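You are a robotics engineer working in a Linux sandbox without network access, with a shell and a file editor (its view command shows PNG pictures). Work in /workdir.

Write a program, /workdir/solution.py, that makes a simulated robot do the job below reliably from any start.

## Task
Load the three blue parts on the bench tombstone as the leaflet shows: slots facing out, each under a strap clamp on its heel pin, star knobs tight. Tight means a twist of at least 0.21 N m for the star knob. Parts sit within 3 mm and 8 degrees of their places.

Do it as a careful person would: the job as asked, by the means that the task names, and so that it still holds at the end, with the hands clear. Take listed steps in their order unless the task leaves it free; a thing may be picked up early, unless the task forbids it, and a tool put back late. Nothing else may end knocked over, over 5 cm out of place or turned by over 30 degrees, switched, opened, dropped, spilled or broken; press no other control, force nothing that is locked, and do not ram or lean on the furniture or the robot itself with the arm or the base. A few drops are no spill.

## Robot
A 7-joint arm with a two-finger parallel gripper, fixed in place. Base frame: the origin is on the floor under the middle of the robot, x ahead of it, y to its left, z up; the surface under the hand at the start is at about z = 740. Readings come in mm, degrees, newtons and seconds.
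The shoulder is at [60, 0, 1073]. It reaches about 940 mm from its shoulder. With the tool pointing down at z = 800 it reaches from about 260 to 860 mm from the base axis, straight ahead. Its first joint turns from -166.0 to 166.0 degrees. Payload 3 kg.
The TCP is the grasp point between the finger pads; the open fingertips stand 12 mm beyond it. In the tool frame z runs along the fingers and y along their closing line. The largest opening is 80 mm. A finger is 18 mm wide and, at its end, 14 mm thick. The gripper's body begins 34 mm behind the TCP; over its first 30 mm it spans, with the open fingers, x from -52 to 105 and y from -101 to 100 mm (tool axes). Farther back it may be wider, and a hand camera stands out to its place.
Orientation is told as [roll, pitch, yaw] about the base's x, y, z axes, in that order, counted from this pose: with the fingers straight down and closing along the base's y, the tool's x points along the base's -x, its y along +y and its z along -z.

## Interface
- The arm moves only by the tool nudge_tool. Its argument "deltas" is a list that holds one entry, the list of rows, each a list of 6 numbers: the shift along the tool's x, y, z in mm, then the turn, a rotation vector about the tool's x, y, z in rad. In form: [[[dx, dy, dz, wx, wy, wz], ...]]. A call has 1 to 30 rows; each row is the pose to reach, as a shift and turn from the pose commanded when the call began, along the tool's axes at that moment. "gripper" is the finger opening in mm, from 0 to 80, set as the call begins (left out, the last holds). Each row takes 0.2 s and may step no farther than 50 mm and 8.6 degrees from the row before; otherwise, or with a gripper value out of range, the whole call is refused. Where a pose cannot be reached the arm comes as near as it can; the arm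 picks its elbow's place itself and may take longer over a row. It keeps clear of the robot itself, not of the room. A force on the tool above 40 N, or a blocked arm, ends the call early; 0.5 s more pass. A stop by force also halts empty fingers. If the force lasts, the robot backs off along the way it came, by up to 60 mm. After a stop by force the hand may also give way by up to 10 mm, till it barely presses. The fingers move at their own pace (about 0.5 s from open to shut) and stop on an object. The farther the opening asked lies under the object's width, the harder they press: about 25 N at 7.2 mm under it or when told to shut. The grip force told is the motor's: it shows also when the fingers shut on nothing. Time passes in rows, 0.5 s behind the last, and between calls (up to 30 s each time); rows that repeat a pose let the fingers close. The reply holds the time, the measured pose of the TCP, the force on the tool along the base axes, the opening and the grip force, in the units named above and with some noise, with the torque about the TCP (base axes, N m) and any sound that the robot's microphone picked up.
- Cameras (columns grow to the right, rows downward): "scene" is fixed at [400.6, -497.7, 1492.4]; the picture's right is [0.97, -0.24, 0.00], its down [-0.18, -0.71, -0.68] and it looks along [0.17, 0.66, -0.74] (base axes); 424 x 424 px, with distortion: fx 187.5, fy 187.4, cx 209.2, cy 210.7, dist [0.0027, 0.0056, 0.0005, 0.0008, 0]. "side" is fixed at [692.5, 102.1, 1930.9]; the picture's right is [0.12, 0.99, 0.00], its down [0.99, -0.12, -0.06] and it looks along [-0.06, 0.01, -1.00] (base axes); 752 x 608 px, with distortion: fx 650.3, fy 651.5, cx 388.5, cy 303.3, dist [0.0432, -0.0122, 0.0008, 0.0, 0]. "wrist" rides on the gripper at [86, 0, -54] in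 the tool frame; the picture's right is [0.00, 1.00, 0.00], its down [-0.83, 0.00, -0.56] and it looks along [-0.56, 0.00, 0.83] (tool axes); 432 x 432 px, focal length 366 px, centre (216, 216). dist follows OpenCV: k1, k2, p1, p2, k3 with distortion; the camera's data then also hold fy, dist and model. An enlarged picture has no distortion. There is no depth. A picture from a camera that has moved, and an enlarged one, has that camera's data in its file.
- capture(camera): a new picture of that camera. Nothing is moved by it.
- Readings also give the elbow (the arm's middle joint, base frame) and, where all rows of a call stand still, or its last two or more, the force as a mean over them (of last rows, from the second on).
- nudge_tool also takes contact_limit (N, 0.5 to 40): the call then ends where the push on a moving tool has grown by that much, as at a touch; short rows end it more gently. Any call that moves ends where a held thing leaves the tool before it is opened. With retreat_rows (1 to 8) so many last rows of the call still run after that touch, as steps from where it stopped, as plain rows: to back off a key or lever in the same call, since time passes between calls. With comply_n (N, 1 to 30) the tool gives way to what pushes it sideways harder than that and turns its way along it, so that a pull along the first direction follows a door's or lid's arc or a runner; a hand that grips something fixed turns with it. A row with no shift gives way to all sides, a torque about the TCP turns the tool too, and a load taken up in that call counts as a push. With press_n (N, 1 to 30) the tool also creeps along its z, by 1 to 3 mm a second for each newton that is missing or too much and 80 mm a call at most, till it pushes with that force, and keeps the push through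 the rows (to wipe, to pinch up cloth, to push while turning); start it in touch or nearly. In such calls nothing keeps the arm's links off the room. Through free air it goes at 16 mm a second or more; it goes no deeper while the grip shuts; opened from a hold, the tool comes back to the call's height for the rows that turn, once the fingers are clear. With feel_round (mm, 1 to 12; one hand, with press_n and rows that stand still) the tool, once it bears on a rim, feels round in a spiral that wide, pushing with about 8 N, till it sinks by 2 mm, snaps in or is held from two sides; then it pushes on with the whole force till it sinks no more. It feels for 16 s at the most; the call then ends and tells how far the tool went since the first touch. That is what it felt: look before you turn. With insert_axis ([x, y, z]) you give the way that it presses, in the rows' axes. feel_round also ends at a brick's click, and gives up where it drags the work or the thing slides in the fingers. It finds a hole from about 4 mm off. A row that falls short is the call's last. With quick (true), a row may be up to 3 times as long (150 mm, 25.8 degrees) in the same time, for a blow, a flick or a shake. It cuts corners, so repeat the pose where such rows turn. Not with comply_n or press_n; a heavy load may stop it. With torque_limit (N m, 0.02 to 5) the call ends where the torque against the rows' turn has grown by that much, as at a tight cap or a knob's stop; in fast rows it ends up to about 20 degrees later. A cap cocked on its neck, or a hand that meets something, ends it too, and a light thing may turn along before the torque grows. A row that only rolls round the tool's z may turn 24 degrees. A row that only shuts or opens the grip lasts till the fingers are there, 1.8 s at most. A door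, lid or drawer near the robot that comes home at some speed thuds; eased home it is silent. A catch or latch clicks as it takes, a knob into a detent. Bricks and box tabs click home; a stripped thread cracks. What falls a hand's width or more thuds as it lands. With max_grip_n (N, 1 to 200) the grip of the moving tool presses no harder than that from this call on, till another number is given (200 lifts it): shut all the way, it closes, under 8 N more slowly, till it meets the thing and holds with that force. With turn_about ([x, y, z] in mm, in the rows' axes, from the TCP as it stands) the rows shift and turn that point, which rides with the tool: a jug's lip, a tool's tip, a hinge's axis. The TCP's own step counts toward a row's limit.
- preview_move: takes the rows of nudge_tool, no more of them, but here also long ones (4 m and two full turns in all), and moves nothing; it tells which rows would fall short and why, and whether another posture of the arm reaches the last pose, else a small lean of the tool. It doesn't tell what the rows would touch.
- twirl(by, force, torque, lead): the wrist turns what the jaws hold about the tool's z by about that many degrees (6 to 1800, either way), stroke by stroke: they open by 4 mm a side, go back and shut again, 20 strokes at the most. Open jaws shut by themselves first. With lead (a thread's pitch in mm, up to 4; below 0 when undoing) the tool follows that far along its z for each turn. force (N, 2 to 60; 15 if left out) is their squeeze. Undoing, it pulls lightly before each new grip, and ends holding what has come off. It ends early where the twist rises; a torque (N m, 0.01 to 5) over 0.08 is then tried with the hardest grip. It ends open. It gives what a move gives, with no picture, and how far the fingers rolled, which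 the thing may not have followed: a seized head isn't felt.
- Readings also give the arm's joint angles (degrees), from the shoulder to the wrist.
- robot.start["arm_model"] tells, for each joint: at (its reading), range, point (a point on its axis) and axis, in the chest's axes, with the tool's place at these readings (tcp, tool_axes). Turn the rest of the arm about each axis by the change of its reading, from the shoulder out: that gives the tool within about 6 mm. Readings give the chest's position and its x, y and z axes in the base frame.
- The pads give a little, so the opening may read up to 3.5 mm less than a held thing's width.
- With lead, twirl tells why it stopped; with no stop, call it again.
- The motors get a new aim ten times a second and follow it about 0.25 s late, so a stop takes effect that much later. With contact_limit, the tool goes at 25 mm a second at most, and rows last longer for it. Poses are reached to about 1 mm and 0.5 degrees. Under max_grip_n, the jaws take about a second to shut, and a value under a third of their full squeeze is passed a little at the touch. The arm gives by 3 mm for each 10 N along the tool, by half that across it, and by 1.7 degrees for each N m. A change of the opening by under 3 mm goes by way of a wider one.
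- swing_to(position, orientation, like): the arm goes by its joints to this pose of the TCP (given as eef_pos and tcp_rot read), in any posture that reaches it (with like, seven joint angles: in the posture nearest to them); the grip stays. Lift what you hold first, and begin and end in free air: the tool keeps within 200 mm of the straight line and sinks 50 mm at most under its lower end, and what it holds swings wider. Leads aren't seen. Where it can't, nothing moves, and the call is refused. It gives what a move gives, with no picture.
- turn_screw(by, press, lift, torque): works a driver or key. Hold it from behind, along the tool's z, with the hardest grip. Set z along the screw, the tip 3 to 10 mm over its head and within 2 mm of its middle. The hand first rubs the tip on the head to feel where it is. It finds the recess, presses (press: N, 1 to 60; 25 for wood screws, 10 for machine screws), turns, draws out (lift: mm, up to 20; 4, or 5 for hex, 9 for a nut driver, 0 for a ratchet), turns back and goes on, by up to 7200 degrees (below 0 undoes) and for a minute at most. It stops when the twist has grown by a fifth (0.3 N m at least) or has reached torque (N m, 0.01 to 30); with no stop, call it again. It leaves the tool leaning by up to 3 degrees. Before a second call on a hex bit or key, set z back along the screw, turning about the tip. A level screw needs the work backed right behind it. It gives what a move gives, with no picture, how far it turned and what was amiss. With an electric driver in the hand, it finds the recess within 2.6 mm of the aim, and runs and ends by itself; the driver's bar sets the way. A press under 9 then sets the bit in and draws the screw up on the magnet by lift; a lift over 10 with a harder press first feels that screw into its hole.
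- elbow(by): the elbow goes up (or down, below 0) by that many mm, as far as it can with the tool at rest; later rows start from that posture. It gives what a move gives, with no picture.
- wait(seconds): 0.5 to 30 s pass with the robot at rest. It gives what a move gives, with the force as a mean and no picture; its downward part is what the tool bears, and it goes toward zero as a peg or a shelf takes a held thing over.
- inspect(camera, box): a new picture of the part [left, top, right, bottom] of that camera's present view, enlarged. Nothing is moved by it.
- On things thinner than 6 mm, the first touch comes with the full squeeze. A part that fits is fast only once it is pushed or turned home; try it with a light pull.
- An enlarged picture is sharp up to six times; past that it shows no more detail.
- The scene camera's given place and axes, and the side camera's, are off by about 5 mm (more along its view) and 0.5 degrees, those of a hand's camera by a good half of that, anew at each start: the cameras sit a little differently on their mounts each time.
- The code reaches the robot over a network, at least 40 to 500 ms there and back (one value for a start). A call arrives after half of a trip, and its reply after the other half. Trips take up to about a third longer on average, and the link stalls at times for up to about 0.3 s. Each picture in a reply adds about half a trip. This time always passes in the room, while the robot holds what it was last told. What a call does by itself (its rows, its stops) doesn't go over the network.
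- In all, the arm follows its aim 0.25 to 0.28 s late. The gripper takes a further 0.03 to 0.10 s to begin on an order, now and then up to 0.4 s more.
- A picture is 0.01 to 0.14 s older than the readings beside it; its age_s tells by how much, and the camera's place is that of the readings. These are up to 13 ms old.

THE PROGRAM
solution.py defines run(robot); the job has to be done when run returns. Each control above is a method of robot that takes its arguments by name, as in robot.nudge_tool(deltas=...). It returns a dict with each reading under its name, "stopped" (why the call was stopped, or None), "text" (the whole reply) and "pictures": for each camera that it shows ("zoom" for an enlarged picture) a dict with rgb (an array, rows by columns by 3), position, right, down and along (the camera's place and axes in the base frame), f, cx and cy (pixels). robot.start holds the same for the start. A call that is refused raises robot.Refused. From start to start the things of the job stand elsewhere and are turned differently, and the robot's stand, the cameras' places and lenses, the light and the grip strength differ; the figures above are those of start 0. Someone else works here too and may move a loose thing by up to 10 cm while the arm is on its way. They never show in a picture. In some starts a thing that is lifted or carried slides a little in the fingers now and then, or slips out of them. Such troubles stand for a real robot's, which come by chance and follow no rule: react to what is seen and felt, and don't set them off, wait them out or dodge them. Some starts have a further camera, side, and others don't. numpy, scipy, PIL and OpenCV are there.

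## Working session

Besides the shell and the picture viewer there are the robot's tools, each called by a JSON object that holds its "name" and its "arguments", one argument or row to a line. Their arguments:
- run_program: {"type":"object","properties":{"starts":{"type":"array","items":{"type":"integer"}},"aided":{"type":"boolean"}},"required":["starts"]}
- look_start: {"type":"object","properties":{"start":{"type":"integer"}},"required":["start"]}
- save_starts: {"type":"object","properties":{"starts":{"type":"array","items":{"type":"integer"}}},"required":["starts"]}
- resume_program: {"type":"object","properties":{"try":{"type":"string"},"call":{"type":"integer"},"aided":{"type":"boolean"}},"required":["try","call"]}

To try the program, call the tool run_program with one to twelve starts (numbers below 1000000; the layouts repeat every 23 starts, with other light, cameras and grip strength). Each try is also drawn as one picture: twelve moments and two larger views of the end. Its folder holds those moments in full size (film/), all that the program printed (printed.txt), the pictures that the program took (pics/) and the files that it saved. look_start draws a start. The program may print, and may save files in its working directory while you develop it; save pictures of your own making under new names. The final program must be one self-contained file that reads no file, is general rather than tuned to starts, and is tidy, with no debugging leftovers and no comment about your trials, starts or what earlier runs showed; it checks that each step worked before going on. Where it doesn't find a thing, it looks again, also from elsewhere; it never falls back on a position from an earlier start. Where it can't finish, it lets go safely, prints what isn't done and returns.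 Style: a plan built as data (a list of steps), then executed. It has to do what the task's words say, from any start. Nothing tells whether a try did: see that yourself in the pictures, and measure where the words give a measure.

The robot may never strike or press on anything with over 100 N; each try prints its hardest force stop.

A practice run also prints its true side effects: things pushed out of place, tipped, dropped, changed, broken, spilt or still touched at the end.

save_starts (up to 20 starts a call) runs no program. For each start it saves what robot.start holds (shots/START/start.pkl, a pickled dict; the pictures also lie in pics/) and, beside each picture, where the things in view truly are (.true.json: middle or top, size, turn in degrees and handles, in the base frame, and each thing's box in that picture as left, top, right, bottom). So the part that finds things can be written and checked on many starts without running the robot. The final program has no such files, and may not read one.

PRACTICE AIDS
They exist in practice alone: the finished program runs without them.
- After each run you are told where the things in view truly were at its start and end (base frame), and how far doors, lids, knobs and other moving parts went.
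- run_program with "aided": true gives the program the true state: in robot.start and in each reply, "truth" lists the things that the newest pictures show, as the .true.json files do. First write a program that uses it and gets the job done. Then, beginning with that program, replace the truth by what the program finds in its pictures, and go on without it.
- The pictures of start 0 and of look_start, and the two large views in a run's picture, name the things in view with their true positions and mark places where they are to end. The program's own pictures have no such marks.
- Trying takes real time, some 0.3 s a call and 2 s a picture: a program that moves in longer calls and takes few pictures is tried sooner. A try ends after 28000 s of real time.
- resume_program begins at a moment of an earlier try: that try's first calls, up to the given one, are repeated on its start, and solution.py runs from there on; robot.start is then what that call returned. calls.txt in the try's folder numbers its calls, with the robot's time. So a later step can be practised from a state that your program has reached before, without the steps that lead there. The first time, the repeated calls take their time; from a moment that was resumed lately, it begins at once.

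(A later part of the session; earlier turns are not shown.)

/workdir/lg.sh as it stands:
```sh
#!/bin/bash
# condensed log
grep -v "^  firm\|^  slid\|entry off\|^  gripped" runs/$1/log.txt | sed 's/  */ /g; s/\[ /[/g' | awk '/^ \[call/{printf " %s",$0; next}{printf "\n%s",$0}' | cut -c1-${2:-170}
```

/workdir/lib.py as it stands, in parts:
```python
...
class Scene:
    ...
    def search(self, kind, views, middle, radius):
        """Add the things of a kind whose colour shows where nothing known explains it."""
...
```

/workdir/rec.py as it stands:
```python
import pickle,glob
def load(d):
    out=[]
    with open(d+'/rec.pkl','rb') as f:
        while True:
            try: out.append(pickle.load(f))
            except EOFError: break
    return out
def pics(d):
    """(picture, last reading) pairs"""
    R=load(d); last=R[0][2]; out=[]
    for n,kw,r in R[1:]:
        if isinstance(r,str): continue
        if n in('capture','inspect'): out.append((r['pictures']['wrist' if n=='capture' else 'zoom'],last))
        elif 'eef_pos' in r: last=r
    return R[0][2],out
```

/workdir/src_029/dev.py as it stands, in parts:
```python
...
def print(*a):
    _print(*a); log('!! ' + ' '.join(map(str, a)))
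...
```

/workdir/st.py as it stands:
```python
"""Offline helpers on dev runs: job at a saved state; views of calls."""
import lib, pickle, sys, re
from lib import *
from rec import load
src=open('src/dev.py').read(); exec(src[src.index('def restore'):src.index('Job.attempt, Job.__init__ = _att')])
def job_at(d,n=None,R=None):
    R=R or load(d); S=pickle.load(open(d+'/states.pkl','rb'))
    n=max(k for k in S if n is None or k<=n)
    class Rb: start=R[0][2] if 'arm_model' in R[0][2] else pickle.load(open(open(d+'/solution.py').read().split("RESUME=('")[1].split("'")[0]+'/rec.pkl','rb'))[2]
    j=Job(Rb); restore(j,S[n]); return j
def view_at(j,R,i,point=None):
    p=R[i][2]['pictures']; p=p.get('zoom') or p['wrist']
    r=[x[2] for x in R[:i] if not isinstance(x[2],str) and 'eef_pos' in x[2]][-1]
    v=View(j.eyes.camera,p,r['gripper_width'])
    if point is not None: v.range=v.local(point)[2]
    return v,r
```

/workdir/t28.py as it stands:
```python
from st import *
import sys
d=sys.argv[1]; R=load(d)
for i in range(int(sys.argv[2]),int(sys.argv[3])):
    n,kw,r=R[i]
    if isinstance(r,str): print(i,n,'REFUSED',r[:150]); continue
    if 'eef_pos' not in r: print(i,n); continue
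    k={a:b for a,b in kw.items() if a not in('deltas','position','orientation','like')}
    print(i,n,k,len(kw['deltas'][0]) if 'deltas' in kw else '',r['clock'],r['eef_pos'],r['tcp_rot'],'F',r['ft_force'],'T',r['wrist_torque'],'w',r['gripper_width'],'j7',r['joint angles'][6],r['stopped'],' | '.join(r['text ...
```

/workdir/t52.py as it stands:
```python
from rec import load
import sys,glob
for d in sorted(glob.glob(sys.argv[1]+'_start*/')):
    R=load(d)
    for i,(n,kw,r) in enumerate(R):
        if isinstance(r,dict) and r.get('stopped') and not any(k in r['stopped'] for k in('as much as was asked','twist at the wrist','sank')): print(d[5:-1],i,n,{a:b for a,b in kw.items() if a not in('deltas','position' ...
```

```bash
cd /workdir && export OMP_NUM_THREADS=1 OPENBLAS_NUM_THREADS=1; cp -r src src_031; python3 t52.py runs/031; grep -l CRASH runs/031*/log.txt; ./lg.sh 031_start159 150 | grep -B6 -A12 "in the way"; ./lg.sh 031_start149 150 | grep -B4 -A4 '!!'
```

```text
031_start145 247 nudge_tool {} [448.7, -175.6, 866.3] stopped in row 9: the held thing left the tool; the commanded pose is 
031_start149 77 nudge_tool {'contact_limit': 5.0} [581.3, 50.1, 909.7] stopped in row 13: the held thing left the tool; the commanded pose is
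031_start149 171 nudge_tool {} [438.6, 112.5, 863.6] stopped in row 9: the held thing left the tool; the commanded pose is 
031_start149 547 swing_to {} [550.3, -142.4, 996.2] the held thing left the tool; the commanded pose is now the measured o
031_start159 441 nudge_tool {} [616.3, 160.3, 934.3] stopped in row 9: the force on the tool passed its limit at 40 N (the 
 heel pin at [771.6 149.1 757. ] cost 1.0 lean 0 grasp [-0. 0. 32.]
 confirm 1.00 [-0.1 -0.4 -0. ] -3.4
 left 1.8 early 2.0 off [0. -0.2 -0.2] force [0.0, -0.3, -0.2]
load heel pin at the right station (585 s)  [call 273]
 heel pin at [508. 1.6 757. ] cost 2.0 lean 0 grasp [-0. 0. 32.]
 confirm 1.00 [0.2 -0.3 -0. ] 4.0
!! load heel pin at the right station: something is in the way
load heel pin at the right station (606 s)  [call 285]
load heel pin at the right station (610 s)  [call 287]
 heel pin at [508. 2. 757.] cost 1.8 lean 0 grasp [-0. 0. 32.]
 confirm 0.98 [0.2 0. -0. ] -3.1
 in hand: not in sight
 left 2.1 early 2.0 off [-0.2 0. 0.1] force [0.3, 0.7, 0.5]
inspect heel pin (652 s)  [call 309]
 blue part 0.0 0.84 [-0.5 -0.3 -0.7] 0.0
 blue part 90.0 0.85 [0.1 0.2 -0.7] 0.2
 blue part -90.0 0.84 [-0.5 -0.3 -0.6] -0.9
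 heel pin 0.0 0.95 [-0. -0.2 0.3] 5.2
 heel pin 90.0 0.93 [0.3 -0. 0.3] -2.4
 left -0.3 early 0.0 off [-0.2 -0.2 -0.3] force [1.1, -0.6, 0.6]
load blue part at the left station (116 s)  [call 55]
 blue part at [782.7 192.2 792. ] cost 0.6 lean 8 grasp [0. 0. 86.]
 confirm 0.95 [-0.2 -0.3 0. ] 0.2
!! load blue part at the left station: the blue part slipped out
load blue part at the left station (162 s)  [call 77]
 blue part 0.0 0.83 [-0.3 0. -0.3] -0.6
survey part [736 375 754] 90 | pin [813 24 757] 0 | pin [423 -238 757] 0 | pin [734 -22 757] 0 | lamp [532 -416 748] 0 | lamp [734 -382 748] 0 | lamp 
load blue part at the left station (202 s)  [call 104]
--
 left -0.3 early 0.0 off [-0.4 -0.3 -0.3] force [-1.2, 0.6, 0.1]
load blue part at the right station (315 s)  [call 155]
 blue part at [469.2 82.2 765.8] cost 7.1 lean 45 grasp [0. 0. 95.]
 confirm 0.93 [-0. 0. 0.] 0.1
!! load blue part at the right station: the blue part did not come up well
load blue part at the right station (348 s)  [call 171]
 blue part 0.0 0.82 [-0. -0.1 -0.5] -0.5
 blue part 90.0 0.78 [0.2 -0.1 -0.4] 0.4
survey pin [812 23 757] 0 | pin [423 -238 757] 0 | pin [734 -22 757] 0 | lamp [531 -416 748] 0 | lamp [733 -382 748] 0 | lamp [477 -539 748] 0 | knob 
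--
 twists [0.38, 0.3, 0.35, 0.4] grip 42.9 j7 5.6
load star knob at the right station (1335 s)  [call 528]
 star knob at [397.4 -143.3 750.5] cost 0.2 lean 0 grasp [0. 0. 15.5]
 confirm 0.94 [0.3 0.3 0. ] 0.3
!! load star knob at the right station: the arm was stopped on its way (the held thing left the tool; the commanded pose is now the measured one)
load star knob at the right station (1372 s)  [call 547]
 blue part 0.0 0.81 [-0.2 -0.3 -1.7] -0.5
 blue part 90.0 0.80 [0.1 -0. -2. ] 0.0
 blue part -90.0 0.78 [-0.6 0.5 -1. ] -0.8
--
 star knob 0.0 0.79 [-0.3 -0. -8.2] 7.8
 star knob 90.0 0.86 [-0.3 -0. -8.3] 3.3
 star knob -90.0 0.83 [-0.3 0.1 -8.1] 6.2
withdraw (1653 s)  [call 631]
!! The tombstone is loaded and the knobs are tight.
```

```bash
cd /workdir && export OMP_NUM_THREADS=1 OPENBLAS_NUM_THREADS=1; python3 t28.py runs/031_start159 432 448 | cut -c1-230; echo; python3 t28.py runs/031_start159 278 288 | cut -c1-230; ./lg.sh 031_start159 200 | grep -A8 "tighten star knob at the middle"
```

```text
432 nudge_tool {} 14 947.7 [616.4, 160.4, 938.1] [-0.1, 0.2, 16.8] F [0.0, -0.1, -0.2] T [0.01, 0.01, 0.02] w 48.6 j7 0.4 None 
433 nudge_tool {} 14 951.0 [615.1, 160.6, 937.7] [0.2, 0.1, 124.4] F [-1.0, -0.7, -0.4] T [-0.03, -0.02, -0.01] w 48.6 j7 -103.7 None 
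434 swing_to {}  951.8 [616.0, 159.6, 938.4] [0.2, 0.1, 124.2] F [0.2, -0.2, -0.1] T [-0.01, 0.02, 0.0] w 48.6 j7 -103.7 None 
435 twirl {'by': 1800, 'force': 15, 'torque': 0.2, 'lead': 1.25}  1026.3 [616.4, 159.5, 934.9] [0.1, 0.3, 116.3] F [-0.2, 0.0, -0.7] T [0.01, -0.02, -0.01] w 47.8 j7 -95.0 the twist at the wrist rose to the torque asked for finger
436 nudge_tool {'gripper': 48.0} 3 1027.5 [616.4, 159.5, 935.0] [0.1, 0.3, 116.3] F [-0.3, 0.4, -0.9] T [0.01, 0.0, -0.01] w 47.8 j7 -95.0 None chest axes: [[1.0, 0.0, 0.0], [0.0, 1.0, 0.0], [0.0, 0.0, 1.0]]
437 nudge_tool {} 1 1028.3 [616.0, 160.1, 933.9] [0.1, 0.1, 124.2] F [0.1, -0.5, -0.3] T [-0.01, -0.01, 0.02] w 47.8 j7 -102.8 None 
438 nudge_tool {} 1 1029.1 [615.7, 160.5, 934.6] [0.1, 0.1, 131.7] F [0.7, -0.6, 0.1] T [-0.01, 0.02, 0.0] w 47.8 j7 -110.0 None 
439 swing_to {}  1029.9 [615.7, 160.4, 934.1] [0.1, 0.1, 131.6] F [0.5, 0.0, -0.3] T [-0.01, 0.03, 0.03] w 47.8 j7 -109.9 None 
440 nudge_tool {'gripper': 0.0} 3 1031.3 [616.5, 159.5, 934.3] [0.0, 0.1, 131.1] F [-1.8, -3.3, 2.9] T [0.2, -0.4, -0.05] w 31.3 j7 -109.4 None chest axes: [[1.0, 0.0, -0.0001], [0.0, 1.0, 0.0001], [0.0001, -0.0001, 1.0]]
441 nudge_tool {} 10 1033.5 [616.3, 160.3, 934.3] [0.2, 0.2, 52.1] F [-0.7, 0.5, 1.1] T [0.04, -0.19, 0.22] w 30.2 j7 -33.3 stopped in row 9: the force on the tool passed its limit at 40 N (the readings are from after the stop); t
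442 nudge_tool {} 1 1034.3 [616.4, 160.4, 934.3] [0.2, 0.2, 51.0] F [1.5, -0.7, -0.5] T [-0.11, -0.08, 0.49] w 30.2 j7 -32.2 None stops so far: 1, the hardest at 40 N
443 nudge_tool {} 1 1035.1 [616.4, 160.3, 934.3] [0.1, 0.2, 49.6] F [-2.0, 1.1, -0.2] T [0.01, -0.07, 0.71] w 30.2 j7 -30.8 None stops so far: 1, the hardest at 40 N
444 nudge_tool {} 1 1035.9 [616.2, 160.1, 934.3] [0.1, 0.1, 47.6] F [-0.9, -1.4, -0.3] T [0.15, 0.05, 0.81] w 30.4 j7 -28.8 None stops so far: 1, the hardest at 40 N
445 nudge_tool {'gripper': 48.0} 3 1037.3 [616.2, 160.1, 934.3] [0.1, 0.2, 46.0] F [-0.9, 0.7, -0.8] T [-0.01, 0.03, 0.0] w 48.6 j7 -27.3 None chest axes: [[1.0, 0.0, 0.0], [0.0, 1.0, 0.0], [0.0, 0.0, 1.0]] | stops so far: 1, the 
446 nudge_tool {} 4 1038.7 [617.0, 160.9, 984.5] [0.1, 0.1, 46.0] F [0.5, -0.6, -0.1] T [0.01, 0.01, 0.01] w 48.6 j7 -28.1 None stops so far: 1, the hardest at 40 N
447 swing_to {}  1040.3 [618.1, 161.2, 1002.2] [0.1, 0.1, 46.0] F [0.1, -0.2, -0.5] T [0.01, 0.0, 0.04] w 48.6 j7 -28.3 None 

278 swing_to {}  594.2 [586.6, -26.5, 982.9] [0.0, 4.0, 159.9] F [-0.1, 1.0, -0.4] T [-0.01, 0.0, -0.03] w 25.1 j7 -161.6 None 
279 inspect
280 nudge_tool {'gripper': 27.8} 3 599.0 [586.6, -26.5, 982.8] [0.0, 4.0, 159.9] F [-0.6, 0.1, -0.6] T [-0.02, 0.02, 0.01] w 28.0 j7 -161.6 None chest axes: [[1.0, 0.0, 0.0], [0.0, 1.0, 0.0], [0.0, 0.0, 1.0]]
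281 swing_to {}  600.3 [507.4, 1.8, 881.5] [0.1, -0.1, -176.9] F [-0.1, -0.3, 0.5] T [0.05, -0.03, 0.01] w 28.0 j7 -182.4 None 
282 nudge_tool {'contact_limit': 5.0} 9 604.1 [508.9, 2.3, 799.6] [0.1, -0.1, -177.2] F [0.1, -0.2, -0.6] T [0.02, 0.03, 0.0] w 28.0 j7 -180.9 None 
283 inspect
284 swing_to {}  605.1 [508.4, 1.1, 799.9] [-0.2, -0.2, -173.5] F [0.2, -2.7, -1.2] T [0.15, 0.16, -0.29] w 28.0 j7 -184.6 None 
285 nudge_tool {'contact_limit': 5.0} 10 606.5 [509.0, 0.7, 794.0] [-0.2, -0.1, -173.4] F [-1.7, -2.3, 0.4] T [0.22, -0.16, -0.2] w 28.0 j7 -184.5 stopped in row 4: the force on the tool changed by as much as was asked; the comman
286 nudge_tool {} 2 607.5 [509.0, 0.7, 794.0] [-0.2, -0.1, -173.4] F [-0.8, -2.0, -1.4] T [0.14, 0.08, -0.21] w 28.0 j7 -184.4 None chest axes: [[1.0, 0.0, 0.0], [0.0, 1.0, 0.0001], [0.0, -0.0001, 1.0]]
287 nudge_tool {} 7 609.5 [508.8, 1.6, 885.4] [0.1, -0.1, -173.1] F [0.5, 0.4, -1.2] T [0.04, -0.02, 0.01] w 28.0 j7 -186.3 None 
tighten star knob at the middle station (870 s)  [call 426]
 twirl [616. 160.2 938.3] 943.1 [24.7 14.7 -8.7 120.6 2.7 44.3 105.5] None 1110.0
 twirl [616.4 159.5 934.9] 1026.3 [-2.2 15.9 18.8 120.1 -7.6 45.1 -95. ] the twist at the wrist rose to the torque asked for 958.0
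 twists [0.49, 0.71, 0.81] grip 41.2 j7 -28.8
load star knob at the left station (1039 s)  [call 446]
 star knob at [786.2 -52. 750.5] cost 0.3 lean 0 grasp [0. 0. 15.5]
 confirm 0.94 [0.3 0.2 0. ] 0.4
 left -1.0 early 0.0 off [-0.4 -0.1 -1. ] force [-0.2, 0.4, -0.3]
 pulled 0.0 from 940.6 [1.6, 3.8, -0.1] stopped in row 10: the force on the tool changed by as much as was asked; the commanded pose now lies on the row's line, as far along as the tool got -43.4
```

```bash
cd /workdir && grep -h "twists" runs/02[679]_*/log.txt runs/031_*/log.txt | python3 -c "
import sys,re,ast
rows=[]
for l in sys.stdin:
    m=re.search(r'twists (\[.*\]) grip ([0-9.]+)',l); t=ast.literal_eval(m.group(1)); g=float(m.group(2))
    b=max(sum(t[max(0,i-4):i+1])/5 for i in range(len(t)))
    rows.append((g,max(t),b,len(t)))
rows.sort()
for lo in range(20,46,3):
    r=[x for x in rows if lo<=x[0]<lo+3]
    if r: print(lo,len(r),'max',sorted(round(x[1],2) for x in r)[-4:],'borne',sorted(round(x[2],2) for x in r)[:4],'n',sorted(x[3] for x in r)[-4:])
"
```

```text
20 10 max [0.42, 0.46, 0.48, 0.49] borne [0.24, 0.25, 0.26, 0.27] n [10, 12, 13, 16]
23 11 max [0.47, 0.49, 0.49, 0.5] borne [0.23, 0.27, 0.28, 0.29] n [9, 10, 10, 15]
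26 24 max [0.58, 0.6, 0.61, 0.63] borne [0.22, 0.28, 0.28, 0.29] n [8, 8, 10, 14]
29 16 max [0.61, 0.63, 0.68, 0.69] borne [0.29, 0.29, 0.29, 0.3] n [6, 6, 8, 12]
32 9 max [0.53, 0.54, 0.59, 0.69] borne [0.28, 0.28, 0.3, 0.3] n [5, 6, 8, 9]
35 11 max [0.65, 0.67, 0.69, 0.77] borne [0.24, 0.3, 0.31, 0.31] n [5, 5, 5, 10]
38 24 max [0.71, 0.74, 0.75, 0.79] borne [0.29, 0.29, 0.3, 0.3] n [6, 9, 9, 12]
41 21 max [0.74, 0.74, 0.75, 0.81] borne [0.24, 0.28, 0.29, 0.29] n [7, 8, 8, 9]
```

```bash
cd /workdir && grep "twists" runs/02[679]_*/log.txt runs/031_*/log.txt | python3 -c "
import sys,re,ast
for l in sys.stdin:
    m=re.search(r'twists (\[.*\]) grip ([0-9.]+)',l); t=ast.literal_eval(m.group(1)); g=float(m.group(2))
    b=max(sum(t[max(0,i-4):i+1])/5 for i in range(len(t)))
    if b<0.275 or g<24: print(l[5:18],g,round(b,2),t)
"
```

```text
026_start1/lo 20.8 0.26 [0.15, 0.08, 0.24, 0.49, 0.36]
026_start1/lo 21.9 0.24 [0.24, 0.26, 0.3, 0.21, 0.18]
026_start1/lo 21.6 0.4 [0.48, 0.41, 0.42, 0.35, 0.33]
026_start14/l 42.6 0.24 [0.39, 0.25, 0.26, 0.19, 0.0, 0.28, 0.46]
026_start17/l 23.3 0.23 [0.17, 0.16, 0.09, 0.02, 0.23, 0.42, 0.39]
026_start17/l 25.4 0.27 [0.26, 0.35, 0.22, 0.28, 0.25]
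026_start19/l 37.8 0.24 [0.22, 0.23, 0.1, 0.3, 0.37]
026_start22/l 27.6 0.22 [0.26, 0.33, 0.2, 0.22, 0.11]
026_start7/lo 21.9 0.25 [0.08, -0.08, 0.04, 0.23, 0.37, 0.38, 0.23]
026_start7/lo 22.4 0.27 [0.21, 0.15, 0.08, 0.15, 0.12, 0.09, 0.02, 0.03, 0.21, 0.41, 0.35, 0.37]
026_start7/lo 23.2 0.33 [0.29, 0.44, 0.29, 0.28, 0.34]
027_start46/l 23.2 0.31 [0.28, 0.34, 0.28, 0.27, 0.36]
027_start46/l 21.8 0.31 [0.07, 0.28, 0.3, 0.29, 0.34, 0.35]
027_start46/l 22.8 0.31 [0.16, 0.07, 0.24, 0.17, 0.19, 0.15, 0.11, -0.07, 0.05, 0.26, 0.37, 0.41, 0.46]
029_start124/ 21.7 0.31 [0.21, 0.11, 0.22, 0.29, 0.2, 0.24, 0.2, 0.14, -0.07, 0.09, 0.04, 0.19, 0.37, 0.4, 0.36, 0.24]
029_start124/ 21.8 0.29 [0.25, 0.37, 0.26, 0.31, 0.24]
029_start124/ 21.5 0.34 [0.21, 0.11, 0.12, 0.13, -0.03, 0.1, 0.42, 0.4, 0.4, 0.38]
```

```bash
cd /workdir && cat src/s7_eyes.py
```

```text
# ---------------------------------------------------------------- looking

class Eyes:
    """Takes the pictures that keep the scene up to date."""

    ROUND_THE_BLOCK = ((0, 0), (0.3, -0.5), (0.6, 0), (0.3, 0.5), (-0.3, 0))
    # Spots in the bench frame to look at, with the slant of the line of sight.
    SWEEPS = ([(110, y, 0, 0) for y in (330, 40, -220, -480)]
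              + [(-160, y, 0, 0) for y in (-480, -220, 40, 330)],
              [(-200, y, -0.2, 0.3) for y in (450, 180, -90, -360)]
              + [(60, y, 0.3, -0.3) for y in (-420, -150, 120, 390)],
              [(0, y, 0.5, 0.2) for y in (480, 240, 0, -240, -480)]
              + [(200, y, 0.1, -0.2) for y in (-480, -160, 160, 480)])

    def __init__(self, pilot):
        self.pilot, self.scene = pilot, pilot.scene
        self.camera = Camera(pilot.arm)

    def look(self, spot, range_, slant=(0, 0), span=None):
        """A picture of a spot of the bench frame."""
        point = moved(self.scene.bench, spot)
        self.pilot.face(point, range_, self.scene.bench[:3, :3] @ [*slant, -1])
        return self.camera.take(point if span else None, span)

    def sweep(self, number):
        return [self.look((x, y, 0), 520, slant) for x, y, *slant in self.SWEEPS[number]]

    def find_bench(self):
        """Find the tombstone and the leaflet, calibrate the camera, and return the pictures used."""
        for ahead, bearing in [(ahead, bearing) for ahead in (650, 500) for bearing in (5, -35, 45, -75, 85)]:
            self.pilot.face(moved(turn(Z, bearing), [ahead, 0, TABLE_HEIGHT]), 560, -Z)
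            view = self.camera.take()
            self.camera.balance([view])
            bench, share = fit_bench([view], guess_bench(view)[1], (10, 6, 4, 3, 2))
            if share > 0.6:
                break
        else:
            raise Trouble("the tombstone was not found")
        self.scene.bench = bench
        views = [self.look((20, 0, 100), 400, slant) for slant in self.ROUND_THE_BLOCK] + self.sweep(0)
        self.camera.balance(views)
        self.scene.bench, share = fit_bench(views, bench, (12, 10, 8, 6, 4, 3, 2, 1.5, 1.5), calibrate=True)
        score, board = find_leaflet(views[2:3] + views[5:9], self.scene.bench)
        log(f"bench {self.scene.bench[:3, 3].round(1)} {heading(self.scene.bench[:3, 0]):.1f} share {share:.2f} leaflet {score:.2f}")
        if share < 0.5 or score < 0.35:
            raise Trouble("the tombstone or the leaflet is not seen clearly")
        self.scene.leaflet = LEAFLET.at(board)
        return views

    def survey(self, views=()):
        """Look over the table, from more and more sides until all things are accounted for, and last from close by."""
        views = list(views)
        for number in range(len(self.SWEEPS)):
            if number or not views:
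                views += self.sweep(number)
            self.scene.observe(views, self.scene.bench[:3, 3], 2000)
            log("survey " + " | ".join(f"{t.kind.name[-4:]} {t.middle.round().astype(int)} {angle_between(t.pose[:3, 2], Z):.0f}" for t in self.scene.things if t.station is None))
            if self.scene.is_complete():
                return
        for kind, spots in dict(self.scene.doubts).items():
            for spot in spots[:3]:
                if self.scene.missing(kind):
                    log(f"  doubt {kind.name} {spot.round()}")
                    self.examine(spot + 10 * Z, 4)

    def examine(self, point, count):
        """Look closely at the things round a point, from several sides."""
        tools, joints, sights = self.pilot.viewpoints(point, 330, (-30, -15, 0, 15, 30, 42))
        screens = self.scene.screens("dark", *self.scene.near(point, 20)[:1]).before + self.scene.leaflet
        unhidden = screens.grown(4).entries(point + 6 * Z, (tools @ CAMERA_MOUNT)[:, :3, 3]) > 1
        views = []
        for _ in range(count if len(tools) else 0):
            apart = np.min([angle_between(sights, view.frame[:3, 2]) for view in views] + [np.full(len(tools), 50)], 0)
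            slant = np.minimum(angle_between(sights, -Z), 30)
            best = np.argmax(apart + 0.4 * slant + 60 * unhidden - 0.25 * self.pilot.effort(joints))
            self.pilot.go(tools[best], joints[best])
            views.append(self.camera.take(point, 290))
        self.scene.observe(views, point, 125)

    def confirm(self, thing):
        """With the hand just over a thing: the shift and turn that it is off by, or None if it is not there."""
        view = self.camera.take(thing.middle, 2 * thing.kind.radius + 30)
        screens = self.scene.screens(thing.kind.colour, thing)
        if not in_sight(thing, [view], screens):
            log("  confirm: not in sight")
            return np.eye(4)
        fitted, share = fit(thing, [view], screens, (4, 3, 2, 1.5), ON_ITS_SUPPORT)
        log(f"  confirm {share:.2f} {(fitted.middle - thing.middle).round(1)} {rotation_vector(fitted.pose @ inverse(thing.pose))[2]:.1f}")
        return fitted.pose @ inverse(thing.pose) if share > 0.4 else None

    def in_hand(self, held):
        """A held thing (its pose in the tool frame) as it really sits between the fingers, or None."""
        tool = self.pilot.arm.tool
        thing = Thing(held.kind, tool @ held.pose)
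        view = self.camera.take(thing.middle, 2 * thing.kind.radius + 30)
        screens = self.scene.screens(thing.kind.colour)
        # Beyond the fingers, faces are seen at a glancing angle and shine too much to show their colour.
        screens.before += Boxes.spanning((-120, -18, -60, 60, -40, 120)).at(tool)
        if not in_sight(thing, [view], screens):
            log("  in hand: not in sight")
            return held
        firm = fit(thing, [view], screens, (2, 1.5, 1), np.array([0.7, 0.3, 0.3, 0.3, 0.7, 0.5]), tool[:3, :3])
        slid = self.slide(thing, view, screens, tool)
        log("\n".join(f"  {name} {share:.2f} {((fitted.middle - thing.middle) @ tool[:3, :3]).round(2)} {(rotation_vector(fitted.pose @ inverse(thing.pose)) @ tool[:3, :3]).round(1)}" for name, (fitted, share) in (("firm", firm), ("slid", slid))))
        fitted, share = slid if slid[1] > firm[1] + (0.3 if thing.kind is PIN else 0.1) else firm
        return Thing(held.kind, inverse(tool) @ fitted.pose) if share > 0.3 else None

    @staticmethod
    def slide(thing, view, screens, tool):
        """The best fit of a held thing that has sunk or swung between the pads; the farther, the less likely."""
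        fits = []
        for sunk, swung in product((0, 4, 9), (0, -8, 8, -17, 17)):
            guess = Thing(thing.kind, shift(-sunk * Z) @ tool @ turn(Y, swung) @ inverse(tool) @ thing.pose)
            reaches = (4, 3, 2, 1.5, 1) if sunk or swung else (12, 9, 6, 4, 3, 2, 1.5, 1)
            fitted, share = fit(guess, [view], screens, reaches, np.array([5, 0.3, 5, 0.5, 8, 1]), tool[:3, :3])
            change = inverse(tool) @ fitted.pose @ inverse(thing.pose) @ tool
            way = np.linalg.norm(change[:3, 3]) + 0.5 * np.linalg.norm(rotation_vector(change))
            fits.append((fitted, share - 0.012 * min(way, 20)))
        return max(fits, key=lambda result: result[1])

    def inspect(self):
        """Look at all that is loaded; what is not as it should be counts as loose or lost again."""
        views = [self.look((15, 0, 140), 380, slant, 330) for slant in ((0.7, 0.4), (0.7, -0.4), (0, 0), (-0.45, 0))]
        for kind, station in product(KINDS, STATIONS):
            thing, strap = self.scene.loaded(kind, station), self.scene.loaded(STRAP, station)
            if thing is None or kind is PIN and strap:
                continue
            screens = self.scene.screens(kind.colour, thing)
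            fitted, share = self.refit(thing, views, screens)
            if kind is PART and slot_evidence(fitted, views, screens) < -0.3:
                fitted.pose = fitted.pose @ turn(Z, 180)
            off = inverse(self.scene.place_for(kind, station)) @ fitted.pose
            log(f"  {kind.name} {station} {share:.2f} {off[:3, 3].round(1)} {heading(off[:3, 0]):.1f}")
            askew = np.linalg.norm(off[:2, 3]) > 3 or off[2, 3] > 4 or np.linalg.norm(rotation_vector(off)) > 5
            if share < 0.35:
                self.scene.things.remove(thing)
            elif askew and kind in (PART, STRAP) and not self.scene.loaded(KNOB, station):
                thing.pose, thing.station = fitted.pose, None
            if strap and not self.scene.loaded(kind, station) and kind is PART:
                strap.station = None

    @staticmethod
    def refit(thing, views, screens):
        """Fit a loaded thing, which may have turned on its stud, hang askew on it or have gone down its thread."""
        changes = [(UPRIGHT, ON_A_LEVEL)]
        if thing.kind is STRAP:
            hanging = [shift(0, 0, 17) @ turn(Y, tilt) for tilt in (0, 12, -12, 24, -24)]
            changes += [(change, ANY_WAY) for change in hanging]
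            changes += [(turn(Z, yaw), ON_A_LEVEL) for yaw in range(12, 360, 12)]
        if thing.kind is KNOB:
            changes += [(shift(0, 0, z) @ turn(Z, yaw), ON_A_LEVEL) for z in (0, -4, -8) for yaw in (0, 20, 40)]
        best = (thing, -1.0)
        for change, give in changes:
            if best[1] < 0.55:
                guess = Thing(thing.kind, thing.pose @ change)
                best = max(best, fit(guess, views, screens, (4, 4, 3, 2, 1.5), give), key=lambda result: result[1])
        return best
```

```bash
cd /workdir && cat src/s4_scene.py
```

```text
# ---------------------------------------------------------------- the loose things
# A thing's frame has its origin at the foot of its hole or shank, and the bench's axes once it is in place.

@dataclass(eq=False)
class Kind:
    """The shape of one kind of thing, and where on the tombstone it belongs."""
    name: str
    colour: str
    pieces: list        # convex pieces, for its outline
    boxes: Boxes        # for keeping clear of it
    rests: list         # (rotation, turn after which it looks the same) for each way that it can lie
    seat: tuple         # x and z of its place in the bench frame
    depth: float        # how far it slides, on its dowel or stud or in its hole, to get there

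    def __post_init__(self):
        self.points = np.vstack(self.pieces)
        self.middle = (self.points.min(0) + self.points.max(0)) / 2
        self.radius = np.linalg.norm(self.points - self.middle, axis=1).max()

    def resting(self, rotation, spot):
        """Its pose when it lies so turned on a spot."""
        points = moved(rotation, self.points - self.middle)
        return shift(spot - points[:, 2].min() * Z) @ rotation @ shift(-self.middle)


def round_boxes(radius, z0, z1):
    bar = Boxes.spanning((-0.96 * radius, 0.96 * radius, -0.42 * radius, 0.42 * radius, z0, z1))
    return bar + bar.at(turn(Z, 60)) + bar.at(turn(Z, 120))


UPRIGHT = np.eye(4)
STAR_PROFILE = ((-1, 7.4), (0, 8.4), (0, 20), (-1, 21))
LOBE = np.vstack([ring(4.5 + bevel, z, 12) + [x, 0, 0] for x in (-12.3, 12.3) for bevel, z in STAR_PROFILE])
STRAP_FEET = Boxes.spanning((-40, -24, -12.7, 12.7, 0, 6), *[(17.5, 41.7, y, y + 3, 0, 6) for y in (-12.7, 9.7)])
PART = Kind(name="blue part", colour="blue",
            pieces=bevelled(Boxes.spanning((-14, 14, -23, 23, 0, 104), (-14, -8.3, -25.8, 25.8, 0, 104),
                                           (8.3, 14, -25.8, 25.8, 0, 104)), 1),
            boxes=Boxes.spanning((-14, 14, -26, 26, 0, 104)),
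            rests=[(UPRIGHT, 180), (turn(Y, 90), 180), (turn(X, 90), 180)],
            seat=(DOWEL_X, LEDGE_TOP), depth=DOWEL_TOP - LEDGE_TOP)
PIN = Kind(name="heel pin", colour="gold",
           pieces=[lathe((7.7, 16), (8.9, 17.2), (8.9, 32.7), (7.6, 34)), lathe((3.6, 0), (4.9, 1.3), (4.9, 16))],
           boxes=round_boxes(9, 16, 34) + Boxes.spanning((-4.5, 4.5, -4.5, 4.5, 0, 16)),
           rests=[(UPRIGHT, 1), (turn(Y, 180), 1), (turn(Y, 90), 360)],
           seat=(HOLE_X, BLOCK_TOP - 16), depth=16)
STRAP = Kind(name="strap clamp", colour="dark",
             pieces=[extruded(12.7, (-40, 4), (-40, 6.7), (-16, 16), (41.7, 16), (41.7, 4)), *STRAP_FEET.corners()],
             boxes=Boxes.spanning((-40, 42, -13, 13, 0, 16)),
             rests=[(rest, 360) for rest in (UPRIGHT, turn(X, 180), turn(X, 90), turn(X, -90), turn(Y, 90))],
             seat=(STUD_X, STUD_TOP - 24), depth=24)
KNOB = Kind(name="star knob", colour="red",
            pieces=[lathe(*[(13.2 + bevel, z) for bevel, z in STAR_PROFILE]), lathe((9.15, 0), (9.15, 8)),
                    *[moved(turn(Z, angle), LOBE) for angle in (0, 60, 120)]],
            boxes=round_boxes(16.2, 7, 21) + Boxes.spanning((-8, 8, -8, 8, 0, 7)),
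            rests=[(UPRIGHT, 60), (turn(Y, 180), 60),
                   *[(turn(Y, tilt) @ turn(Z, roll), 360) for tilt in (90, 45) for roll in (-15, -45)]],
            seat=(STUD_X, STUD_TOP), depth=0)
KINDS = (PART, PIN, STRAP, KNOB)
# The slots in a part's face: middle and half size, along its y and z.
POCKETS = [(0, 52, 16, 8.5)] + [(y, 52 + z, 3.5, 10) for y in (-12, 12) for z in (-29, 29)]


@dataclass(eq=False)
class Thing:
    """One loose or loaded thing; a loaded one has a station."""
    kind: Kind
    pose: np.ndarray
    station: float = None
    tight: bool = False

    @property
    def middle(self):
        return moved(self.pose, self.kind.middle)

    @property
    def points(self):
        return moved(self.pose, self.kind.points)

    @property
    def top(self):
        return self.points[:, 2].max()

    @property
    def pieces(self):
        return [moved(self.pose, piece) for piece in self.kind.pieces]

    @property
    def boxes(self):
        return self.kind.boxes.at(self.pose)


# How far a fit may shift a thing along x, y, z and turn it about them.
ON_A_LEVEL = np.array([20, 20, 20, 1e-3, 1e-3, 20])
ON_ITS_SUPPORT = np.array([20, 20, 1e-3, 1e-3, 1e-3, 20])
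ANY_WAY = np.full(6, 20)


def outline_edges(thing, view, screens, reach):
    """Points of a thing's outline that should be seen, their normals, how far out the real edge is, and if it is."""
    points, normals = view.outline(thing.pieces, max(2.0 * view.scale(thing.middle), 2))
    pixels = view.project(points)
    seen = view.sees(points, screens.before) & (view.sample(screens.unclear(view), pixels + 2 * normals) < 0.5)
    return points[seen], normals[seen], *view.border(thing.kind.colour, pixels[seen], normals[seen], reach)


def hole_edges(strap, view, reach):
    """The same for the near rim of a strap's hole, which shows black from close by."""
    eye, rim = moved(inverse(strap.pose), view.eye), ring(5.35, 16, 40)
    points = moved(strap.pose, rim)
    pixels = view.project(points)
    normals = unit(np.roll(pixels, -1, 0) - np.roll(pixels, 1, 0))[:, ::-1] * [-1, 1]
    near = (angle_between(rim[:, :2], eye[:2]) < 65) & (angle_between(eye - 16 * Z, Z) < 68)
    seen = near & view.sees(points, Boxes())
    miss, height = view.edges(-np.log(view.brightness()), pixels[seen], normals[seen], reach)
    return points[seen], normals[seen], miss, height > 0.3


def trace(thing, views, screens, reach):
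    """Follow a thing's edges in the pictures.

    For each point of them that should be seen: how it moves outward with a shift and turn of the
    thing, how far out the real edge is, whether there is one, and how exact that is (mm)."""
    columns, middle = [np.zeros((0, 9))], thing.middle
    for view in views:
        scale = view.scale(middle)
        if view.local(middle)[2] < 20:
            continue
        edges = [outline_edges(thing, view, screens, max(reach * scale, 2))]
        if thing.kind is STRAP and view.local(middle)[2] < 180:
            edges.append(hole_edges(thing, view, reach * scale))
        for points, normals, miss, found in edges:
            rates = view.rates(points, normals) / scale
            columns.append(np.c_[rates, np.radians(np.cross(points - middle, rates)), miss / scale, found,
                                 np.full(len(miss), 0.5 + 0.7 / scale)])
    columns = np.vstack(columns)
    return columns[:, :6], *columns[:, 6:].T


def fit(thing, views, screens, reaches, give, axes=np.eye(3)):
    """Fit a thing to the pictures. give tells how far it may be off, along and about the axes.

    Returns the fitted thing and the share of its outline that agrees with the pictures."""
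    basis = np.kron(np.eye(2), axes)
    stiffness, total = 2 / give ** 2, np.zeros(6)
    for reach in reaches:
        rows, misses, found, slack = trace(thing, views, screens, reach)
        if found.sum() < 8:
            return thing, 0.0
        rows = rows @ basis
        change = np.zeros(6)
        for _ in range(3):
            weighted = rows.T * found / (slack ** 2 + (3 * slack * (misses - rows @ change) / reach) ** 2)
            change = np.linalg.solve(weighted @ rows + np.diag(stiffness), weighted @ misses - stiffness * total)
        total += change
        step, middle = basis @ change, thing.middle
        thing = Thing(thing.kind, shift(middle + step[:3]) @ turn(step[3:]) @ shift(-middle) @ thing.pose)
    return thing, float(np.sum(found / (1 + ((misses - rows @ change) / slack) ** 4)) / max(len(found), 25))


def in_sight(thing, views, screens):
    """Whether the pictures show enough of a thing's outline to tell anything."""
    return len(trace(thing, views, screens, 2)[1]) >= 18


def slot_evidence(part, views, screens):
    """Above 0 if the pictures show the part's slots on the side that its pose has them, else below."""
    across, along = np.meshgrid(np.arange(-22.0, 23), np.arange(4.0, 101))
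    pockets = np.any([(abs(across - y) < width) & (abs(along - z) < height) for y, z, width, height in POCKETS], 0)
    evidence = 0.0
    for side in (-1, 1):
        points = moved(part.pose, np.stack([np.full_like(across, 14 * side), across, along], -1))
        for view in views:
            facing = side * part.pose[:3, 0] @ unit(view.eye - part.middle)
            pixels = view.project(points)
            seen = view.sees(points, screens.before.grown(3)) & (view.sample(view.purity("blue"), pixels) > 0.5)
            seen = pockets & (cv2.erode(seen.astype(np.uint8), np.ones((7, 7))) > 0)
            if facing > 0.15 and seen.sum() > 100:
                shade = np.log(view.sample(view.brightness(), pixels))
                detail = np.abs(cv2.GaussianBlur(shade, (0, 0), 1) - cv2.GaussianBlur(shade, (0, 0), 3.5))
                slotted = np.clip(np.log(np.median(detail[seen]) / 0.015), -1, 1)
                evidence -= side * slotted * seen.sum() / pockets.sum() * min(2 * facing, 1)
    return evidence


class Screens:
    """What hides a thing of one colour: boxes before it, and parts of pictures that tell nothing of it."""

    def __init__(self, scene, colour, others):
        self.before = sum((other.boxes for other in others), (FIXTURE + STUDS).grown(-0.7).at(scene.bench))
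        self.ground = list(scene.leaflet.corners())
        if colour == "dark":
            dark = PALLET + RACKS + Boxes.spanning((-36, 0, -135, 135, 38, BLOCK_TOP))
            self.ground += list(dark.at(scene.bench).corners())
        self.unlike = [piece for other in others if other.kind.colour != colour for piece in other.pieces]
        self.unlike.append(BLOCK.at(scene.bench).corners()[0, 1::2])
        self.like = [piece for other in others if other.kind.colour == colour for piece in other.pieces]
        self.masks = {}

    def unclear(self, view):
        if view not in self.masks:
            mask = view.silhouette(self.ground) > view.silhouette(self.unlike)
            mask = mask | view.silhouette(self.like + list(view.hand.corners()))
            self.masks[view] = cv2.dilate(mask, np.ones((3, 3))).astype(np.float32)
        return self.masks[view]


class Scene:
    """What is known of the bench and the things on it."""

    def __init__(self):
        self.bench = None
        self.leaflet = Boxes.spanning((-2000, 2000, -2000, 2000, 0, TABLE_HEIGHT + 275))
        self.things = []
        self.doubts = {}    # for each kind, spots where the last search saw its colour but could not make out a thing

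    def obstacles(self, *without, table=True):
        boxes = self.leaflet
        if self.bench is not None:
            boxes += (FIXTURE + DOWELS + STUDS + PEGS + SCREW_HEADS + (TABLE if table else Boxes())).at(self.bench)
        return sum((thing.boxes for thing in self.things if thing not in without), boxes)

    def loose(self, kind):
        return [thing for thing in self.things if thing.kind is kind and thing.station is None]

    def missing(self, kind):
        return sum(thing.kind is kind for thing in self.things) < len(STATIONS)

    def is_complete(self):
        return not any(self.missing(kind) for kind in KINDS)

    def near(self, point, radius):
        """The loose things within a radius of a point, the nearest first."""
        apart = {thing: np.linalg.norm(thing.middle - point) for thing in self.things if thing.station is None}
        return sorted((thing for thing in apart if apart[thing] < radius), key=apart.get)

    def loaded(self, kind, station):
        return next((thing for thing in self.things if thing.kind is kind and thing.station == station), None)

    def place_for(self, kind, station):
        return self.bench @ shift(kind.seat[0], station, kind.seat[1])

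    def room_for(self, station):
        """The room that a fully loaded station takes."""
        return sum((kind.boxes.at(self.place_for(kind, station)) for kind in KINDS), Boxes())

    def in_the_way(self, station):
        """The loose things that lie where something is to go at a station."""
        room = self.room_for(station)
        return [thing for thing in self.things if thing.station is None and thing.boxes.gaps(room).min() < 12]

    def screens(self, colour, without=None):
        return Screens(self, colour, [thing for thing in self.things if thing is not without])

    def floor(self, points):
        """The height of the table or the tombstone under each point."""
        local = moved(inverse(self.bench), points)[..., None, :2]
        over = np.all(np.abs(local - FIXTURE.frames[:, :2, 3]) < FIXTURE.halves[:, :2], -1)
        return TABLE_HEIGHT + np.max(over * 2 * FIXTURE.halves[:, 2], -1)

    def observe(self, views, middle, radius, kinds=KINDS):
        """Bring the loose things within a radius up to date: confirm, drop or add them."""
        for kind in kinds:
            for thing in self.loose(kind):
                screens = self.screens(kind.colour, thing)
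                witnesses = self.witnesses(thing.middle, views, screens)
                if np.linalg.norm((thing.middle - middle)[:2]) < radius and len(witnesses) > 1:
                    fitted, share = self.settle(thing, witnesses, screens, (4, 3))
                    if share > 0.55:
                        thing.pose = fitted.pose
                    else:
                        self.things.remove(thing)
            self.search(kind, views, middle, radius)

    @staticmethod
    def witnesses(point, views, screens, count=4):
        """The views that see a point best, from well apart."""
        views = [view for view in views if view.shows(view.project(point), 15 * view.scale(point))
                 and view.sees(point[None] + 6 * Z, screens.before)[0]]
        chosen = []
        while views and len(chosen) < count:
            apart = [min([angle_between(view.eye - point, other.eye - point) for other in chosen] + [35])
                     for view in views]
            chosen.append(views.pop(int(np.argmax([view.scale(point) * (a + 5) for view, a in zip(views, apart)]))))
        return chosen

    def search(self, kind, views, middle, radius):
        """Add the things of a kind whose colour shows where nothing known explains it."""
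        cell = 4.0
        local = np.stack(np.meshgrid(np.arange(-370, 300, cell), np.arange(-605, 605, cell), [0]), -1)[:, :, 0]
        spots = moved(self.bench, local)
        spots[..., 2] = self.floor(spots)
        wanted = np.linalg.norm((spots - middle)[..., :2], axis=-1) < radius
        screens, self.doubts[kind] = None, []
        for _ in range(12):
            if screens is None:
                screens = self.screens(kind.colour)
                votes, count = np.zeros((2,) + wanted.shape)
                for view in views:
                    points = spots[wanted] + min(kind.middle[2], 16) * Z
                    vote = self.votes(view, kind, points, screens)
                    votes[wanted] += vote
                    count[wanted] += vote != 0
                promise = cv2.blur(votes / (count + 0.7), (3, 3))
            spot = np.unravel_index(np.argmax(promise * wanted), wanted.shape)
            if (promise * wanted)[spot] < 0.25:
                break
            thing, share = self.identify(kind, spots[spot], views, screens)
            if share > 0.55 and thing.boxes.gaps(screens.before + self.leaflet).min() > -5:
                self.things.append(thing)
                screens = None
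            else:
                self.doubts[kind].append(spots[spot])
                wanted &= np.linalg.norm(spots - spots[spot], axis=-1) > 0.6 * kind.radius + 8
        if kind is PART:
            for part in self.loose(PART):
                if slot_evidence(part, views, self.screens("blue", part)) < 0:
                    part.pose = part.pose @ turn(Z, 180)

    @staticmethod
    def votes(view, kind, points, screens):
        """For each point, whether the view shows the kind's colour there (1), another (-1) or can't tell (0)."""
        pixels = view.project(points)
        clear = view.sees(points, screens.before) * (view.sample(screens.unclear(view), pixels) < 0.5)
        return np.clip((view.sample(view.purity(kind.colour), pixels) - 0.42) / 0.25, -1, 1) * clear

    def identify(self, kind, spot, views, screens):
        """The best pose for a thing of a kind near a spot, from all the ways that it can lie."""
        views = self.witnesses(spot + 10 * Z, views, screens)
        if len(views) < 2:
            return None, 0.0
        cell, half = kind.radius / 16, 50
        offsets = cell * np.stack(np.meshgrid(*[np.arange(-half, half + 1)] * 2, [0]), -1)[:, :, 0]
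        guesses = []
        for rest, period in kind.rests:
            level = moved(kind.resting(rest, spot), kind.middle)
            plans = [self.votes(view, kind, level + offsets, screens).astype(np.float32) for view in views]
            options = []
            for yaw in range(0, period, 15):
                guess = Thing(kind, kind.resting(turn(Z, yaw) @ rest, spot))
                match = 0
                for view, plan in zip(views, plans):
                    shadow = np.zeros((61, 61), np.uint8)
                    for piece in guess.pieces:
                        cast = view.eye + (piece - view.eye) * (level[2] - view.eye[2]) / (piece[:, 2:] - view.eye[2])
                        hull = cv2.convexHull((8 * ((cast - level)[:, :2] / cell + 30)).astype(np.int32))
                        cv2.fillConvexPoly(shadow, hull, 1, shift=3)
                    match = match + cv2.matchTemplate(plan, shadow.astype(np.float32), cv2.TM_CCORR)
                _, score, _, where = cv2.minMaxLoc(match)
                options.append((score, yaw, shift(*(cell * (np.array(where) - half + 30)), 0) @ guess.pose))
            options.sort(key=lambda option: -option[0])
            guesses += options[:1] + [other for other in options if 50 < abs(other[1] - options[0][1]) < 310][:1]
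        guesses.sort(key=lambda guess: -guess[0])
        fits = [self.settle(Thing(kind, T), views, screens, (8, 6, 4, 3)) for score, _, T in guesses[:4]
                if score > 0.7 * guesses[0][0]]
        return max(fits, key=lambda result: result[1], default=(None, 0.0))

    def settle(self, thing, views, screens, reaches):
        """Fit a thing as lying flat on its support, or, if that agrees much less, as leaning."""
        fine = (2, 1.5, 1.5)
        level, _ = fit(thing, views, screens, reaches, ON_A_LEVEL)
        points = level.points
        floors = np.r_[self.floor(points), self.floor(level.middle), TABLE_HEIGHT, TABLE_HEIGHT + level.kind.seat[1]]
        drop = floors[np.argmin(np.abs(floors - points[:, 2].min()))] - points[:, 2].min()
        level, share = fit(Thing(level.kind, shift(drop * Z) @ level.pose), views, screens, (3,) + fine, ON_ITS_SUPPORT)
        if share < 0.75:
            leaning, leaning_share = fit(thing, views, screens, tuple(np.repeat(reaches, 2)) + fine, ANY_WAY)
            propped = leaning.boxes.gaps(self.obstacles(thing)).min() < 3
            if propped and leaning_share - 0.12 > share:
                return leaning, leaning_share - 0.12
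        return level, share
```

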